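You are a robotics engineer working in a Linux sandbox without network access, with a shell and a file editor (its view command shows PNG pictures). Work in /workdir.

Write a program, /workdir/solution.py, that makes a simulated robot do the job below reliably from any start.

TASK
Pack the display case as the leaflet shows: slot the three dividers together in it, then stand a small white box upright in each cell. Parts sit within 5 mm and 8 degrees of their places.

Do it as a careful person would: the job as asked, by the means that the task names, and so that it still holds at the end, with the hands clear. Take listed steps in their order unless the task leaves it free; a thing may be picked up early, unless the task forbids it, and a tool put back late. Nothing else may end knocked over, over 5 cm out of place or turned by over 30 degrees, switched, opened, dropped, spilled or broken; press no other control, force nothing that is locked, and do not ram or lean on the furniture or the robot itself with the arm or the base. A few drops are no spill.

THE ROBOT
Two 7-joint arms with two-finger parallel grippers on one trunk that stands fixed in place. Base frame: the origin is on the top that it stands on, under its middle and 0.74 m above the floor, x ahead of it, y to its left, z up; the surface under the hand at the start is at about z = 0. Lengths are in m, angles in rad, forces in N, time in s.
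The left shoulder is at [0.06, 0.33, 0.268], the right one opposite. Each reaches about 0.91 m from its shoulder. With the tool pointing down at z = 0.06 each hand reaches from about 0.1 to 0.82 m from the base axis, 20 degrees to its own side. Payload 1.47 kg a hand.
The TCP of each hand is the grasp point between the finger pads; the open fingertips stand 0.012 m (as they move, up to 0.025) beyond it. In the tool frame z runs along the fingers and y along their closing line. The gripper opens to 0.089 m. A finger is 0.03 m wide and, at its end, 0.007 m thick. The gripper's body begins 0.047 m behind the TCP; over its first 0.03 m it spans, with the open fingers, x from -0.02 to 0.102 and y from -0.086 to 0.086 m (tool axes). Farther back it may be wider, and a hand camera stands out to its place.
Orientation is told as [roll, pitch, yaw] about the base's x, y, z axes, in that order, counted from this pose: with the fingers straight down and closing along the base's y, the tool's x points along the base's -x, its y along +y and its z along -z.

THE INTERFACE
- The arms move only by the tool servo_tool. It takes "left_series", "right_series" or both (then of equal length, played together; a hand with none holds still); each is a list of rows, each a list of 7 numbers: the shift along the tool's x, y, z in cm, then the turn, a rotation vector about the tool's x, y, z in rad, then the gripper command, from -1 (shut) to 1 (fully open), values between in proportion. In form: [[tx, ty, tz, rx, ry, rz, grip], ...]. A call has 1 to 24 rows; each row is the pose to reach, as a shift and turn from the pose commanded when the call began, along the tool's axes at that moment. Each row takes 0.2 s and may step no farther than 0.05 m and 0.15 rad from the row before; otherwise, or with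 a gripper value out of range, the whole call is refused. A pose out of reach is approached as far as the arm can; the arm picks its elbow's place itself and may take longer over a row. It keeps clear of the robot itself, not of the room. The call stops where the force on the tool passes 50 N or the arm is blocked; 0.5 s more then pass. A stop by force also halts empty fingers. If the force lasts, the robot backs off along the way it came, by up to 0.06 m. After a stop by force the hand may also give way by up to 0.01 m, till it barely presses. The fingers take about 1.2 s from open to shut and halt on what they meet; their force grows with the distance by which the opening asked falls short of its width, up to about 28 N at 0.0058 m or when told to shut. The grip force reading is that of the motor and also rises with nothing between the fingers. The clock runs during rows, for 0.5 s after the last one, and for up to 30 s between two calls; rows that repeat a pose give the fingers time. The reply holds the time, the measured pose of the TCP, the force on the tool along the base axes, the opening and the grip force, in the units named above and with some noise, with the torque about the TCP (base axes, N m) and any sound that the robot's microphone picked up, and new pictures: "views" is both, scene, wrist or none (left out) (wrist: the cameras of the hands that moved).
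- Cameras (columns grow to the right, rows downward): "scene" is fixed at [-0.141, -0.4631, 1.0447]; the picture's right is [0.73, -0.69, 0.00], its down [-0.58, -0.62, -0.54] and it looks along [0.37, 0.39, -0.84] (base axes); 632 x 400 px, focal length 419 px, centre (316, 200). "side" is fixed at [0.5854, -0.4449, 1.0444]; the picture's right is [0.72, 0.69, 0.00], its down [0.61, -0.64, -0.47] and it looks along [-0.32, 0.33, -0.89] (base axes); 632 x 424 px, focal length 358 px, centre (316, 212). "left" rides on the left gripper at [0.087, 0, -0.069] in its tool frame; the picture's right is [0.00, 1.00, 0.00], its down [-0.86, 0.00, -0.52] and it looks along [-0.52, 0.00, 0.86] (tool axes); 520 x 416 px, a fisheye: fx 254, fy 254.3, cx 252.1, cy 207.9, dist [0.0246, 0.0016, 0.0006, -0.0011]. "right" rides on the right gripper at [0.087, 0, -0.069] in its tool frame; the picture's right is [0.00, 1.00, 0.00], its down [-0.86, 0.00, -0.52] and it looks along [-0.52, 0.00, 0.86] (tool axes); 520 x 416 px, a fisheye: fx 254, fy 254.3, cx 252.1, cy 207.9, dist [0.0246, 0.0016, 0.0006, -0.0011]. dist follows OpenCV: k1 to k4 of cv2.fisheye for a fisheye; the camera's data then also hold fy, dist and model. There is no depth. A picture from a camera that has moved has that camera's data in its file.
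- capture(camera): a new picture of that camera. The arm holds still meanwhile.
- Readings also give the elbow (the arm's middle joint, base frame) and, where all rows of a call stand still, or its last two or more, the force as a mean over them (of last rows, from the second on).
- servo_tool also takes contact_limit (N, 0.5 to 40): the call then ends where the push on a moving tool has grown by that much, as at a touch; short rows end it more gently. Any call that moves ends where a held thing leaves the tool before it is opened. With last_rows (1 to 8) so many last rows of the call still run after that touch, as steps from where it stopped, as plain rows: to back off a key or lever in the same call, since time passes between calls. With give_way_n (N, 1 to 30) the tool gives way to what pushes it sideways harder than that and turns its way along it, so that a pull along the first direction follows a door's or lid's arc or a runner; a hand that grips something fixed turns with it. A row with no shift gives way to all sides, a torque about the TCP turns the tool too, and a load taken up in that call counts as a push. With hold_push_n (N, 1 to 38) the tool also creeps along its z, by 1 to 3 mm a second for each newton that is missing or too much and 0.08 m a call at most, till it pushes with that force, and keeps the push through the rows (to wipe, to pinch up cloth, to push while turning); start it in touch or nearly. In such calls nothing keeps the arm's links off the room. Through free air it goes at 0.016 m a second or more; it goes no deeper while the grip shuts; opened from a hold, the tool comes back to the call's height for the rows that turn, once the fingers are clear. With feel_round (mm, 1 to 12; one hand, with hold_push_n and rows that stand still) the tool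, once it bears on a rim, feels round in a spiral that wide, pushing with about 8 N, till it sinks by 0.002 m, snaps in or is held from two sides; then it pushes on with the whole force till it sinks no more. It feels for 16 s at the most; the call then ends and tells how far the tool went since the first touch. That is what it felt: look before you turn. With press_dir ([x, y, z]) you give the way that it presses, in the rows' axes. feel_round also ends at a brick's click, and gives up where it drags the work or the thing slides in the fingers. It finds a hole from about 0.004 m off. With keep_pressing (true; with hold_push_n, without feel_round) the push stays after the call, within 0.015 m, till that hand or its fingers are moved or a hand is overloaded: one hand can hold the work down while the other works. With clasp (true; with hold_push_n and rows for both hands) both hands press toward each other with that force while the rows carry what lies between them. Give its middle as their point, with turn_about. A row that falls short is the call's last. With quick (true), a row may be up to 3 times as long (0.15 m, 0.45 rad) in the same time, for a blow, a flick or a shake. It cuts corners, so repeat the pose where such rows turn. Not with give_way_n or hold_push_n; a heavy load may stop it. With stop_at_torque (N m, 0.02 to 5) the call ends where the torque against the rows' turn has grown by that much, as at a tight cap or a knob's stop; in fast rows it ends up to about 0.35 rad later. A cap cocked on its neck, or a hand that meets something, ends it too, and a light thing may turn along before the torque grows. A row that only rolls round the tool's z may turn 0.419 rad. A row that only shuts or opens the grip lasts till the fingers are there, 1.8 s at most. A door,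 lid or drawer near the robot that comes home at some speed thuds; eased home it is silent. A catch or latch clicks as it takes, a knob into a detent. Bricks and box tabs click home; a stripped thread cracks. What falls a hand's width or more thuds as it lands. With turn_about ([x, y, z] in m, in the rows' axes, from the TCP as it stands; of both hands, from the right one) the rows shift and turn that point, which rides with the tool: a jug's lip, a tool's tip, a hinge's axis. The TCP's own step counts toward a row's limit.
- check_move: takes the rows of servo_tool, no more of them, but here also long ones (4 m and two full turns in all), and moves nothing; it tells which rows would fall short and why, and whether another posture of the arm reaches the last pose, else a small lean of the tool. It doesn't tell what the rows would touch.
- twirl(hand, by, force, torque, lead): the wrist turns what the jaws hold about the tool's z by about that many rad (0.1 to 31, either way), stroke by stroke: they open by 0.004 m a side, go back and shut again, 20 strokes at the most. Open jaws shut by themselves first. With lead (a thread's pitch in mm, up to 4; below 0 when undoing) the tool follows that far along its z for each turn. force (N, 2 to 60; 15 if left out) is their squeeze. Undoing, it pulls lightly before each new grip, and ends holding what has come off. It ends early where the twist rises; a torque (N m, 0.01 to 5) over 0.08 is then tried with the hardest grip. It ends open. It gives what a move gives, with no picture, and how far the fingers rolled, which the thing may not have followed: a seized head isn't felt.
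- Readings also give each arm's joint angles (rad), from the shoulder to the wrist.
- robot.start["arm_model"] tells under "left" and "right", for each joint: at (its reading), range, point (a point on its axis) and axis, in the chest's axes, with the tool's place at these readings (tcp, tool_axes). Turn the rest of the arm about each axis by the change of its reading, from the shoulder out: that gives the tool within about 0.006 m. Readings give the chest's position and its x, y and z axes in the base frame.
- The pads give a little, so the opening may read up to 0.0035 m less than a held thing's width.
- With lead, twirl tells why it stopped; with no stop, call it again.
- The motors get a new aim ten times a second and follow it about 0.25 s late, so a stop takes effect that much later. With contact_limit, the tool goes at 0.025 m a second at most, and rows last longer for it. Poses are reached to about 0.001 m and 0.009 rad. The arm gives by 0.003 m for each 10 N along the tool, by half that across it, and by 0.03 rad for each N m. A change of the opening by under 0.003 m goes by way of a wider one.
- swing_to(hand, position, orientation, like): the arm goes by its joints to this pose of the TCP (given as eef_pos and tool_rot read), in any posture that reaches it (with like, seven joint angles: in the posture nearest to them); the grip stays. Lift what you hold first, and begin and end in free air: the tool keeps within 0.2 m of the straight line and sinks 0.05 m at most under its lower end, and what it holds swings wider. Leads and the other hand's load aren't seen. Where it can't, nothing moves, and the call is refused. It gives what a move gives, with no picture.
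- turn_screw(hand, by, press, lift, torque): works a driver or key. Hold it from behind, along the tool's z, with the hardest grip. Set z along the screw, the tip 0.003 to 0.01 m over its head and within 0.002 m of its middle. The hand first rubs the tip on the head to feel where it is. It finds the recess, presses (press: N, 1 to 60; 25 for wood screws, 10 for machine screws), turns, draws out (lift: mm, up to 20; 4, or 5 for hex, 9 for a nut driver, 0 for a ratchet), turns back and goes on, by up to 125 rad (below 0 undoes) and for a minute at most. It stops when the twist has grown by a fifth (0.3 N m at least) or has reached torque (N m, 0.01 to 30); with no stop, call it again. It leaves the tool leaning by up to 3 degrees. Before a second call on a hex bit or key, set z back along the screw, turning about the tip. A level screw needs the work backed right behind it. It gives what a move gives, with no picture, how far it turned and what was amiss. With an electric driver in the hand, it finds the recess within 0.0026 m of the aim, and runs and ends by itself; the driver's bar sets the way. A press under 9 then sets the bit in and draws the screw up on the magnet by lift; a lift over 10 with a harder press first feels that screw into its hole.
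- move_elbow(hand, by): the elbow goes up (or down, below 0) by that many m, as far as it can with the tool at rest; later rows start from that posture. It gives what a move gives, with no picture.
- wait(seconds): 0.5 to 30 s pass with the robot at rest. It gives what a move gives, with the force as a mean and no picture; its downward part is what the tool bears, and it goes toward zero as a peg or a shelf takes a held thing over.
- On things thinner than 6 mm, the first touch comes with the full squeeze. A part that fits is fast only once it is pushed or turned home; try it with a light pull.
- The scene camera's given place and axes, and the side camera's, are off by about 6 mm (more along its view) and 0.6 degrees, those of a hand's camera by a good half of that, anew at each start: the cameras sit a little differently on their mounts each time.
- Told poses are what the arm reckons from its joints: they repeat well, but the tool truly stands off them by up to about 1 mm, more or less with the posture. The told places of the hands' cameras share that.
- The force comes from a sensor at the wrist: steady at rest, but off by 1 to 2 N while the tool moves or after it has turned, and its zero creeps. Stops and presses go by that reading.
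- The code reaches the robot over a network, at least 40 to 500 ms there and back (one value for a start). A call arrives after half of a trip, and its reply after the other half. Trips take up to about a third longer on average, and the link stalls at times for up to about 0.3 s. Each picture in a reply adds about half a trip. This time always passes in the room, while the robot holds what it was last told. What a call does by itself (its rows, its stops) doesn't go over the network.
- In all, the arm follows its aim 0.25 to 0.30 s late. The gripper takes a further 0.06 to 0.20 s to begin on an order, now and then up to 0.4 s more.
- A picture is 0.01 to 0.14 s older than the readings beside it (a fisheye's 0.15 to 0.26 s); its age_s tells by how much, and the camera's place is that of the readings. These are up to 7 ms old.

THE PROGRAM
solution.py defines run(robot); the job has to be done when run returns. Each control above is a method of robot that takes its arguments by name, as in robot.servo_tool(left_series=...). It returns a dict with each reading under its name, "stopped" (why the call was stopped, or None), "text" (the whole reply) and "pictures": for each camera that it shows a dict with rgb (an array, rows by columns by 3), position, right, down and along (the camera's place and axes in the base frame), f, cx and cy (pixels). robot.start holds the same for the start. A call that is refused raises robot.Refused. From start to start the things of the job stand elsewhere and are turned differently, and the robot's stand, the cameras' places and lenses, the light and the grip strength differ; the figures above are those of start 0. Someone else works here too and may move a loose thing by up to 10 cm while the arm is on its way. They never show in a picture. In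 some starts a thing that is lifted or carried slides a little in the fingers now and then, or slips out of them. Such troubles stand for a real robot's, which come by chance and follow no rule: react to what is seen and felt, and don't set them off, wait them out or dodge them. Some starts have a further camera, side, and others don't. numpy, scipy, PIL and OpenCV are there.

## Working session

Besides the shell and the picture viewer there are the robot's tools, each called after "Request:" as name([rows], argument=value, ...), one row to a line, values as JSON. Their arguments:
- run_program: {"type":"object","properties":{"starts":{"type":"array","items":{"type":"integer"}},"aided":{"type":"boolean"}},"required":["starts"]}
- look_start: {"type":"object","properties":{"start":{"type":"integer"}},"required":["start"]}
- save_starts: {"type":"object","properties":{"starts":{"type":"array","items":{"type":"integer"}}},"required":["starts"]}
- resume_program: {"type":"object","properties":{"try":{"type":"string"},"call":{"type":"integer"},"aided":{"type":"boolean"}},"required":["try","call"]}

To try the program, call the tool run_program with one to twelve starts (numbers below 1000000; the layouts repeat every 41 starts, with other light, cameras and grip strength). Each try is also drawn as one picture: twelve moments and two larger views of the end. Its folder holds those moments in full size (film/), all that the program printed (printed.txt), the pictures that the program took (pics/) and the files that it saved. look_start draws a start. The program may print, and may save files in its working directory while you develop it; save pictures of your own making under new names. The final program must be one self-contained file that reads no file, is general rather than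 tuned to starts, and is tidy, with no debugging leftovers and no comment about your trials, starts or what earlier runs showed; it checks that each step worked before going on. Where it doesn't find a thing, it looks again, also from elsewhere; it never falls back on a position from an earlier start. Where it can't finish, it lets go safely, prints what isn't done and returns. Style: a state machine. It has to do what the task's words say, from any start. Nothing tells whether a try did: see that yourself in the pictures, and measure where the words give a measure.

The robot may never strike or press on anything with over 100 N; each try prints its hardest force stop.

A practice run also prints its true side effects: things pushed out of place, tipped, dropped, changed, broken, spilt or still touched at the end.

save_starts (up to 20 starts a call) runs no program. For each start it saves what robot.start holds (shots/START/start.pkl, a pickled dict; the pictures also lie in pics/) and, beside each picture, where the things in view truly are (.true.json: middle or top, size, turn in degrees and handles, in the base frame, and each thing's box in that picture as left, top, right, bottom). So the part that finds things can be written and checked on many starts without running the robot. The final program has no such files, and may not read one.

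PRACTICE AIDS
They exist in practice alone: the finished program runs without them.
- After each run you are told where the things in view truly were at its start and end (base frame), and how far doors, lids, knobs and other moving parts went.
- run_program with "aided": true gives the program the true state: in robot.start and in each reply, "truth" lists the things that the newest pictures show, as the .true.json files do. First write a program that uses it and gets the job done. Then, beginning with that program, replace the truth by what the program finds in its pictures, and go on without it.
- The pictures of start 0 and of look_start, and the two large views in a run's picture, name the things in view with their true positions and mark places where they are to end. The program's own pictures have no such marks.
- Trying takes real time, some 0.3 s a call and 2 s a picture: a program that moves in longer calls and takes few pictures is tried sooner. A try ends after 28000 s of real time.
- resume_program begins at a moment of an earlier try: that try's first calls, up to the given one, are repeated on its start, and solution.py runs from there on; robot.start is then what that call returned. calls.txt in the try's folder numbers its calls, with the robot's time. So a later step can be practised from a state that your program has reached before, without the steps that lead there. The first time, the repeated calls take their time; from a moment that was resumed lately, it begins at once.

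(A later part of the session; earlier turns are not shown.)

```bash
cd /workdir/dev; cat p4b_fallen.py; cat spy.py; cat exp5.py; cat build.sh o.sh ed.py sv.py
```

```text
# ------------------------------------------------------------------------------ parts in any pose
# Trial poses are rated by how much they explain of what the known things leave unexplained
# in the views, and are then improved by small random changes.

SLANTS = 8                  # classes of direction for the edges in a picture
BLURS = (7, 3, 1)           # pixels, from the rough search to the fine one
COLOUR_WEIGHTS = (1, 0.6, 0.3)
BAND = (0.017, 0.040)       # the heights of the pink band on a box's two faces


def edge_maps(rgb):
    """For each slant, how clearly (0 to 1) each pixel lies on the crest of an edge with that slant."""
    shade = cv2.GaussianBlur(np.log(rgb + 12), (0, 0), 1.1)
    gradients = (cv2.Sobel(shade, -1, 1, 0) + 1j * cv2.Sobel(shade, -1, 0, 1)) / 8
    gradient = np.sqrt(np.mean(gradients ** 2, axis=-1))
    size, angle = np.abs(gradient), np.angle(gradient)
    rows, columns = np.indices(size.shape, np.float32)
    beside = [cv2.remap(size, columns + s * np.cos(angle), rows + s * np.sin(angle), cv2.INTER_LINEAR) for s in (-1, 1)]
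    crest = ramp(size, 0.008, 0.03) * (size >= np.maximum(*beside))
    return [crest * ramp(np.abs(wrap(angle - np.pi * (k / SLANTS + 0.5), np.pi)), 0.55, 0.25) for k in range(SLANTS)]


class Evidence:
    """What a view shows of a part's colour, and of edges, that the known solids do not account for."""

    def __init__(self, view, kind, solids, case):
        self.view, rays = view, view.rays()
        solids = solids + [Thing("arm", frame(ball[:3]), size=(1.8 * ball[3],) * 3) for ball in view.robot_balls]
        self.depth, owners, sketch = self.draw(rays, view.eye, solids)
        x, y, _ = np.moveaxis(view.eye + rays * self.depth[..., None], -1, 0)
        beyond = (x < BENCH_FRONT) | (x > case.middle[0] + BOARD_BEHIND_CASE) | (np.abs(y - case.middle[1]) > BENCH_BESIDE_CASE)
        shown = cv2.erode((view.clear > 1.5).astype(np.float32), np.ones((7, 7)))
        self.depth = self.depth * shown
        rgb = view.blurred(1).rgb
        if kind == "box":
            fits = ramp(rgb[..., 2] / rgb[..., 0], 1.17, 1.05) * (1 - brownness(rgb)) * ramp(rgb[..., 0], 35, 55)
            alike = [solid.kind not in (*CARDS, "lining") for solid in solids]
        else:
            fits = brownness(rgb)
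            alike = [solid.kind in (*CARDS, "lining", "leaflet") for solid in solids]
        explained = cv2.dilate(np.float32(np.array([*alike, False])[owners] | beyond), np.ones((5, 5)))
        gain = (fits * (1 - 0.85 * explained) - 1.2 * (1 - fits)) * shown
        edges = [seen * shown * (1 - cv2.dilate(known, np.ones((7, 7))))
                 for seen, known in zip(edge_maps(view.rgb), edge_maps(sketch))]
        near_colour = cv2.dilate(fits, np.ones((7, 7)))
        self.gains = [cv2.GaussianBlur(gain, (0, 0), blur / 2) for blur in BLURS]
        self.edges = [np.float16([np.minimum(cv2.GaussianBlur(edge * near_colour, (0, 0), blur) * 2.5 * blur, 1)
                                  for edge in edges]) for blur in BLURS]

    @staticmethod
    def draw(rays, eye, solids):
        """Along each ray: the distance to the first solid, its number, and a colour for its face."""
        depth = eye[2] / np.maximum(-rays[..., 2], 0.01)
        owners, sketch = np.full(depth.shape, -1), np.zeros(rays.shape, np.float32)
        palettes = np.exp(np.random.default_rng(0).uniform(3, 7, (len(solids), 3, 3)))
        for number, solid in enumerate(solids):
            way = solid.middle - eye
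            near = np.nonzero(rays @ way > np.sqrt(max(way @ way - solid.half @ solid.half, 0)))
            distances, faces = solid.entry(eye, rays[near])
            first = distances < depth[near]
            pixels = tuple(index[first] for index in near)
            depth[pixels], owners[pixels], sketch[pixels] = distances[first], number, palettes[number, faces[first]]
        return depth, owners, sketch

    def cells(self, points):
        """The pixels that show the points, as places, rows and columns, and whether the points are in sight."""
        pixels = self.view.pixels(points)
        columns, rows = np.moveaxis(np.clip(pixels + 0.5, 0, np.array(self.depth.shape[::-1]) - 1).astype(int), -1, 0)
        seen = np.sum((points - self.view.eye) ** 2, axis=-1) < (self.depth[rows, columns] + 0.004) ** 2
        return pixels, rows, columns, seen & (rows > 0)

    def rate(self, shape, poses, level):
        """How well the part's bulk and its edges agree with the view, for each of the poses."""
        axes, middles = poses[:, :3, :3], poses[:, None, :3, 3]
        bulk, tails, heads = (points @ np.swapaxes(axes, 1, 2) + middles for points in (shape.bulk, shape.tails, shape.heads))
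        eyes = (self.view.eye - middles) @ axes
        _, rows, columns, seen = self.cells(bulk)
        colour = (self.gains[level][rows, columns] * seen).mean(axis=1) * (0.15 + np.abs(unit(eyes[:, 0])) @ shape.areas)
        pixels, rows, columns, seen = self.cells(tails)
        way = self.view.pixels(heads) - pixels
        slants = np.rint(np.arctan2(way[..., 1], way[..., 0]) * SLANTS / np.pi).astype(int) % SLANTS
        seen &= ((eyes - shape.tails) * shape.sides).max(axis=-1) > 0
        return COLOUR_WEIGHTS[level] * colour + 1.5 * (self.edges[level][slants, rows, columns] * seen).mean(axis=1, dtype=float)


class Shape:
    """Points in a part's bulk, and short pieces of its edges with the sides from which they show."""

    def __init__(self, kind, spacing):
        x, y, z = self.half = np.array(SIZES[kind]) / 2 - (kind == "box") * BOX_ROUNDING / 2
        self.areas = np.array([y * z, x * z, x * y]) / (x * z)
        counts = np.ceil(self.half / spacing * 1.4).astype(int)
        self.bulk = lattice(*[(np.arange(count) + 0.5) / count * 2 - 1 for count in counts]) * self.half
        if kind == "box":
            corners = lattice((-x, x), (-y, y), (-z, z))
            lines = [(a, b) for a, b in itertools.combinations(corners, 2) if np.sum(a != b) == 1]
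        else:
            low = x if kind == "long divider" else x - TAB
            lines = [(-x, z, x, z), (-low, -z, low, -z)]
            lines += [line for s in (-1, 1) for line in ((s * x, z, s * x, 0), (s * low, 0, s * low, -z))]
            lines += 2 * ([(0, 0, 0, -z)] if kind == "long divider" else [(s, 0, s, z) for s in (-ROW_PITCH / 2, ROW_PITCH / 2)])
            lines = [((a, side, b), (c, side, d)) for a, b, c, d in lines for side in (-y, y)]
        marks = [mark for start, end in lines for mark in marks_along(None, start, end, spacing)]
        self.tails = np.array([mark.middle for mark in marks])
        self.heads = self.tails + 0.002 * np.array([mark.along for mark in marks])
        self.sides = np.sign(self.tails) * np.isclose(np.abs(self.tails), self.half) * (1 if kind == "box" else (0, 1, 0))


class Finder:
    """Finds one part of a kind, however it lies, in a few views."""

    def __init__(self, kind, views, solids, case):
        self.kind, self.random = kind, np.random.default_rng(len(views))
        self.evidence = [Evidence(view, kind, solids, case) for view in views]
        self.shapes = [Shape(kind, spacing) for spacing in (0.04, 0.028, 0.012)]

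    def rate(self, poses, level):
        return np.concatenate([np.mean([each.rate(self.shapes[level], chunk, level) for each in self.evidence], axis=0)
                               for chunk in np.array_split(poses, 1 + len(poses) // 2000)])

    def guesses(self, count):
        """Poses at rest round the spots where the views agree on something unexplained."""
        spots = lattice(np.arange(-0.05, 0.75, 0.02), np.arange(-0.9, 0.9, 0.02), np.arange(0.005, 0.17, 0.02))
        votes = np.zeros(len(spots))
        for each in self.evidence:
            _, rows, columns, seen = each.cells(spots)
            votes += seen * (np.maximum(each.gains[0][rows, columns], -0.5) + each.edges[0][:, rows, columns].max(axis=0))
        spots = self.random.choice(spots[np.argsort(-votes)[:250]], count)
        turns = Rotation.from_quat(self.random.normal(size=(count, 4))).as_euler("ZXY")
        flat = self.random.random(count) < 0.25
        turns[flat, 1:] = np.round(turns[flat, 1:] / (np.pi / 2)) * np.pi / 2
        poses = frames(spots, Rotation.from_euler("ZXY", turns).as_rotvec())
        half = self.shapes[0].half
        poses = poses @ frames(self.random.uniform(-0.6, 0.6, (count, 3)) * half, np.zeros((count, 3)))
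        lowest = np.abs(poses[:, 2, :3]) @ half
        poses[:, 2, 3] = np.clip(poses[:, 2, 3], lowest, lowest + 0.12)
        return poses

    def climb(self, poses, level, keep, rounds, tries):
        """Improves the `keep` best of the poses by slides along, and turns about, the part's edges."""
        half, scores = self.shapes[0].half, self.rate(poses, level)
        best = np.argsort(-scores)[:keep]
        poses, scores = poses[best], scores[best]
        count = len(poses) * tries
        for stride in np.geomspace(0.004, 0.0008, rounds) * BLURS[level]:
            moves = self.random.normal(0, stride, (count, 6)) * (self.random.random((count, 6)) < 0.35)
            pivots = self.random.integers(-1, 2, (count, 3)) * half
            changes = frames(pivots + moves[:, :3], moves[:, 3:] / (0.07, 0.12, 0.12)) @ frames(-pivots, 0 * pivots)
            trials = np.repeat(poses, tries, axis=0) @ changes
            results = self.rate(trials, level)
            winners = results.reshape(-1, tries).argmax(axis=1) + tries * np.arange(len(poses))
            better = results[winners] > scores
            poses[better], scores[better] = trials[winners[better]], results[winners[better]]
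        return poses[np.argsort(-scores)]

    def either_way(self, poses):
        return np.concatenate([poses, poses @ frame(rotvec=(np.pi, 0, 0))])

    def search(self):
        """The best pose anywhere in the views, and its rating."""
        poses = self.climb(self.guesses(24000), 0, 600, 8, 6)
        return self.refine(self.climb(poses, 0, 160, 14, 8))

    def refine(self, poses):
        """The best pose near the given ones, and its rating."""
        poses = self.climb(self.either_way(poses), 1, 100, 16, 10)
        poses = self.climb(self.either_way(poses), 2, 6, 16, 16)
        pose = self.climb(poses, 2, 1, 12, 60)[0]
        if self.kind == "box":
            pose = max((pose @ frame(rotvec=(0, turn, 0)) for turn in np.arange(4) * np.pi / 2), key=self.band)
        return pose, self.rate(pose[None], 2)[0]

    def band(self, pose):
        """How much pinker a box at `pose` is where its band would be than lower down; in doubt it stands upright."""
        total = 0.6 * pose[2, 2]
        for each, side in itertools.product(self.evidence, (-1, 1)):
            points = lattice(np.linspace(-0.045, 0.045, 10), [side * SIZES["box"][1] / 2], np.linspace(*BAND, 4))
            points = carry(pose, [points, points * (1, 1, -1)])
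            upper, lower = pinkness(each.view.sample(points)[0])
            facing = max(0, side * unit(each.view.eye - points[0].mean(axis=0)) @ pose[:3, 1])
            total += facing * np.sum(np.clip(upper - lower, -0.15, 0.15) * each.cells(points)[3].all(axis=0))
        return total


# ---- development only
import pickle,time,traceback
np.set_printoptions(precision=1,suppress=True,linewidth=220)
LOG=[];OUT=[];CUR={'tag':'','t0':time.time(),'limit':3300};_print=print
class Done(Exception): pass
def say(*a): OUT.append(' '.join(str(x) for x in a))
def print(*a): say('>>>',*a);_print(*a)
def _things(T):
    out=[]
    for t in T or []:
        k={'display case':'case','small white box':'box'}.get(t['name'],t['name'])
        if k in SIZES: out.append(Thing(k,upright(t['centre'],np.radians(t['yaw']))));out[-1].tilt=t['tilt']
    return out
class Spy:
    def __init__(s,r): s.r=r;s.start=r.start;s.Refused=r.Refused
    def __getattr__(s,n):
        def call(**k):
            try: r=getattr(s.r,n)(**k)
            except s.Refused as e: say('   refused',n,str(e)[:150]);raise
            if r.get('truth'): CUR['truth']=r['truth']
            if n=='check_move':
                if 'short' in r['text'] and not OUT[-1].startswith('   check'): say('   check:',r['text'][:30],r['text'].partition('(')[2][:90])
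            elif n=='capture':
                J=CUR['job'];a=[a for a in J.arms if a.name==k['camera']][0];p=dict(r['pictures'][a.name]);p['png']=cv2.imencode('.png',p.pop('rgb'))[1]
                LOG.append(dict(tag=CUR['tag'],name=a.name,pic=p,truth=r.get('truth'),mount=a.camera_mount,cal=a.camera_error,things=[(t.kind,t.pose,t.packed,t.astray) for t in J.bench.things if t is not J.part],stand=J.bench.stand and J.bench.stand.pose,part=J.part and (J.part.kind,J.part.pose),grasp=J.arm.hold and J.arm.hold.grasp,rd={k:v for k,v in a.readings.items() if k not in('pictures','truth','text','arm_model')}))
            else:
                h=k.get('hand') or('left' if 'left_series' in k else 'right')
                if r.get('stopped') and CUR['tag'] not in('press',) and not(CUR['tag']=='insert' and 'contact' in r['stopped'][:80] and 0): say('   stop',CUR['tag'],r['stopped'][11:60],np.array(r[h+'_eef_pos'])*1e3,'F',r[h+'_force'])
                if 'left_series' in k and 'right_series' in k: say('   both',r['left_force'],r['right_force'])
            if r.get('heard'): say('   HEARD',r['heard'])
            return r
        return call
_update=Hold.update
def _u(s,v):
    a=_update(s,v);sl=np.r_[s.slide[:3]*1e3,np.degrees(s.slide[3:])]
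    if a<.75 or np.abs(sl-getattr(s,'last',0)).max()>1.2: say(f'   hold #{len(LOG)-1} {a:.2f}',sl)
    s.last=sl;return a
Hold.update=_u
_learn=Aiming.learn
def _l(s,aim,sh): say('   miss',aim*1e3,round(sh*1e3,1));_learn(s,aim,sh)
Aiming.learn=_l
def _near(kind,p):
    c=[t for l in LOG[-2:] for t in _things(l['truth']) if t.kind==kind]
    return min(c,key=lambda t:np.linalg.norm(t.middle-p)) if c else None
def _err(kind,P):
    t=_near(kind,P[:3,3]);return t and np.r_[(P[:3,3]-t.middle)*1e3,np.degrees(tilt_of(P))-t.tilt]
_refine=Finder.refine
def _r(s,poses):
    P,r=_refine(s,poses);say(f'   found {s.kind} {r:.2f}',(P[:3,3]*1e3).round(),'tilt',round(np.degrees(tilt_of(P))),'err',_err(s.kind,P));return P,r
Finder.refine=_r
_correct=Hold.correct
def _c(s,P):
    g=s.grasp;_correct(s,P);d=inverse(g)@s.grasp;say('   corrected',d[:3,3]*1e3,np.degrees(rotvec_of(d)),'err',_err(s.part.kind,CUR['job'].arm.pose@inverse(s.grasp)))
Hold.correct=_c
QUIET='raise_hands survey find_case take_stock approach grip lift bring align insert release judge find_fallen'.split()
def _wrap(name):
    f=getattr(Job,name)
    def g(J):
        if time.time()-CUR['t0']>CUR['limit']: raise Done('TIME')
        CUR['tag']=name;r=f(J);a=J.arm;pre=f"{a.readings['clock']:.0f} #{len(LOG)-1} {name}"
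        if name=='calibrate_cameras': say(pre,*[np.r_[b.camera_error[:3]*1e3,np.degrees(b.camera_error[3:6])*10,b.camera_error[6]*1e3] for b in J.arms],J.bench.case.middle*1e3,round(np.degrees(yaw_of(J.bench.case.pose)),2))
        elif name=='find_parts': say(pre,J.missing,[(t.kind[:2],*(t.middle[:2]*1e3).round().astype(int).tolist()) for t in J.bench.things if not t.packed])
        elif name=='choose':
            if r==J.approach: t=J.transfer;say(pre,J.place.name,t.arm.name,f'cost {t.cost:.1f} lean {np.arcsin(t.grasp[2,0]):.1f} off {t.grasp[0,3]*1e3:.0f}',t.part.middle[:2]*1e3,'' if t.packs else 'RELAY')
        elif name=='press': say('  ',pre,'misses',J.misses)
        elif name=='rescue':
            w=J.remedy;say(pre,CUR['names'][r.__func__],f'{w.arm.name} first {w.first} cost {w.cost:.1f} slant {slant_of(J.part.pose@w.reach):.1f} at {w.grasp[:3,3]*1e3} suits {suits_packing(J.part,w.grasp)}' if isinstance(w,Seizure) else '')
        elif name not in QUIET: say(pre,a.name,'->',CUR['names'].get(getattr(r,'__func__',0)))
        return r
    setattr(Job,name,g);CUR.setdefault('names',{})[g]=name
for _n in QUIET+'calibrate_cameras find_parts choose set_down press inspect revisit recover search examine rescue seize tip_up drag show hand_over level lay_aside remeasure_case finish'.split():
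    if hasattr(Job,_n): _wrap(_n)
def run(robot):
    say('begin')
    try:
        CUR['job']=J=Job(Spy(robot));J.run()
    except Done as e: say('DONE',e)
    except Exception: say(traceback.format_exc()[-900:]);raise
    finally:
        say('real s',round(time.time()-CUR['t0']),'cpu',round(time.process_time()));pickle.dump(LOG,open('log.pkl','wb'));open('out.txt','w').write('\n'.join(OUT)+'\n')

# forced drops, to practise the rescue
_bring=Job.bring
def drop(J,rng,lo=.03,hi=1):
    a=J.arm;end=lifted(J.part,J.transfer.goal)@a.hold.grasp
    path=next(filter(a.can_follow,J.routes(a,a.aim,end,a.hold)))
    k=int(rng.uniform(lo,hi)**1.5*len(path));first=max(0,k-8)
    if first: a.move(*path[:first],step=.048)
    rest=(path[first:]+[path[-1]]*6)[:k-first+8];rows=a.rows(rest)
    for r in rows[a.name+'_series'][max(0,k-first-1):]: r[6]=1 if J.part.kind=='box' else -.5
    a.note(J.robot.servo_tool(**rows),rest[-1]);say('DROP',J.part.kind,k,'of',len(path),path[k][:2,3]*1e3);a.set_opening(0);J.check_grip()
def bring(J):
    if not hasattr(J,'rng'):
        J.rng=np.random.default_rng(int(J.robot.start['pictures']['scene']['rgb'].sum())+SEED);J.todo=DROPS(J.rng)
    n=sum(p.part is not None for p in J.places)
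    if not J.todo and n>J.lastn and STOP: raise Done('ok')
    if J.todo and n>=J.todo[0]: J.lastn=n;J.todo.pop(0);drop(J,J.rng)
    return _bring(J)
Job.bring=bring;CUR['names'][bring]='bring'
SEED=0;STOP=True;CUR['limit']=2100;MOST_SETBACKS=8
DROPS=lambda r:[int(r.integers(0,3)),3] if r.random()<.6 else [3,4]
cd /workdir/dev; cat p1_geometry.py p2_arm.py p3_plan.py p3b_rescue.py p4_vision.py p4b_fallen.py p5_job.py $@ > ../solution.py; python -m py_compile ../solution.py && wc -l ../solution.py
# usage: o.sh run starts...
r=$1; shift; for s in $@; do echo "== $s"; grep -vE "^begin|calibrate_cameras|find_parts \[\]|stop insert|misses 0|recover .* -> search|search .* -> find_fallen|-> judge|level .* -> bring|which stand 0 mm" /workdir/runs/${r}_start$s/out.txt | cut -c1-190; done
def sub(f,*pairs):
    s=open(f).read()
    for a,b in pairs:
        assert s.count(a)==1,(f,a,s.count(a))
        s=s.replace(a,b)
    open(f,'w').write(s)
def cut(f,a,b,new):
    s=open(f).read();assert s.count(a)==1,(f,a,s.count(a));i=s.index(a);j=s.index(b,i) if b else len(s)
    open(f,'w').write(s[:i]+new+s[j:])
from vt import *
import pickle
def L(run,s): return pickle.load(open(f'/workdir/runs/{run}_start{s}/log.pkl','rb'))
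def bench_of(l):
    B=Bench(mkarms());B.arms[1].other,B.arms[0].other=B.arms;B.things=[Thing(*t) for t in l['things']];B.stand=None if l['stand'] is None else Thing('stand',l['stand']);return B
if __name__=='__main__':
    ims=[];C={}
    for a in sys.argv[3:]:
        s,i=a.split(':');C[s]=C.get(s) or L(sys.argv[1],s);l=C[s][int(i)];v=mkview(l)
        im=wire(v,[Thing(*l['part'])]) if l['part'] and l['tag']in('show','examine') else img(v);cv2.putText(im,a+' '+l['tag'],(5,15),0,.5,(0,255,255));ims.append(im)
    n=3 if len(ims)!=4 else 2
    while len(ims)%n and len(ims)>n: ims.append(0*ims[0])
    cv2.imwrite(f'/workdir/v/{sys.argv[2]}.png',np.vstack([np.hstack(ims[k:k+n]) for k in range(0,len(ims),n)]))
```

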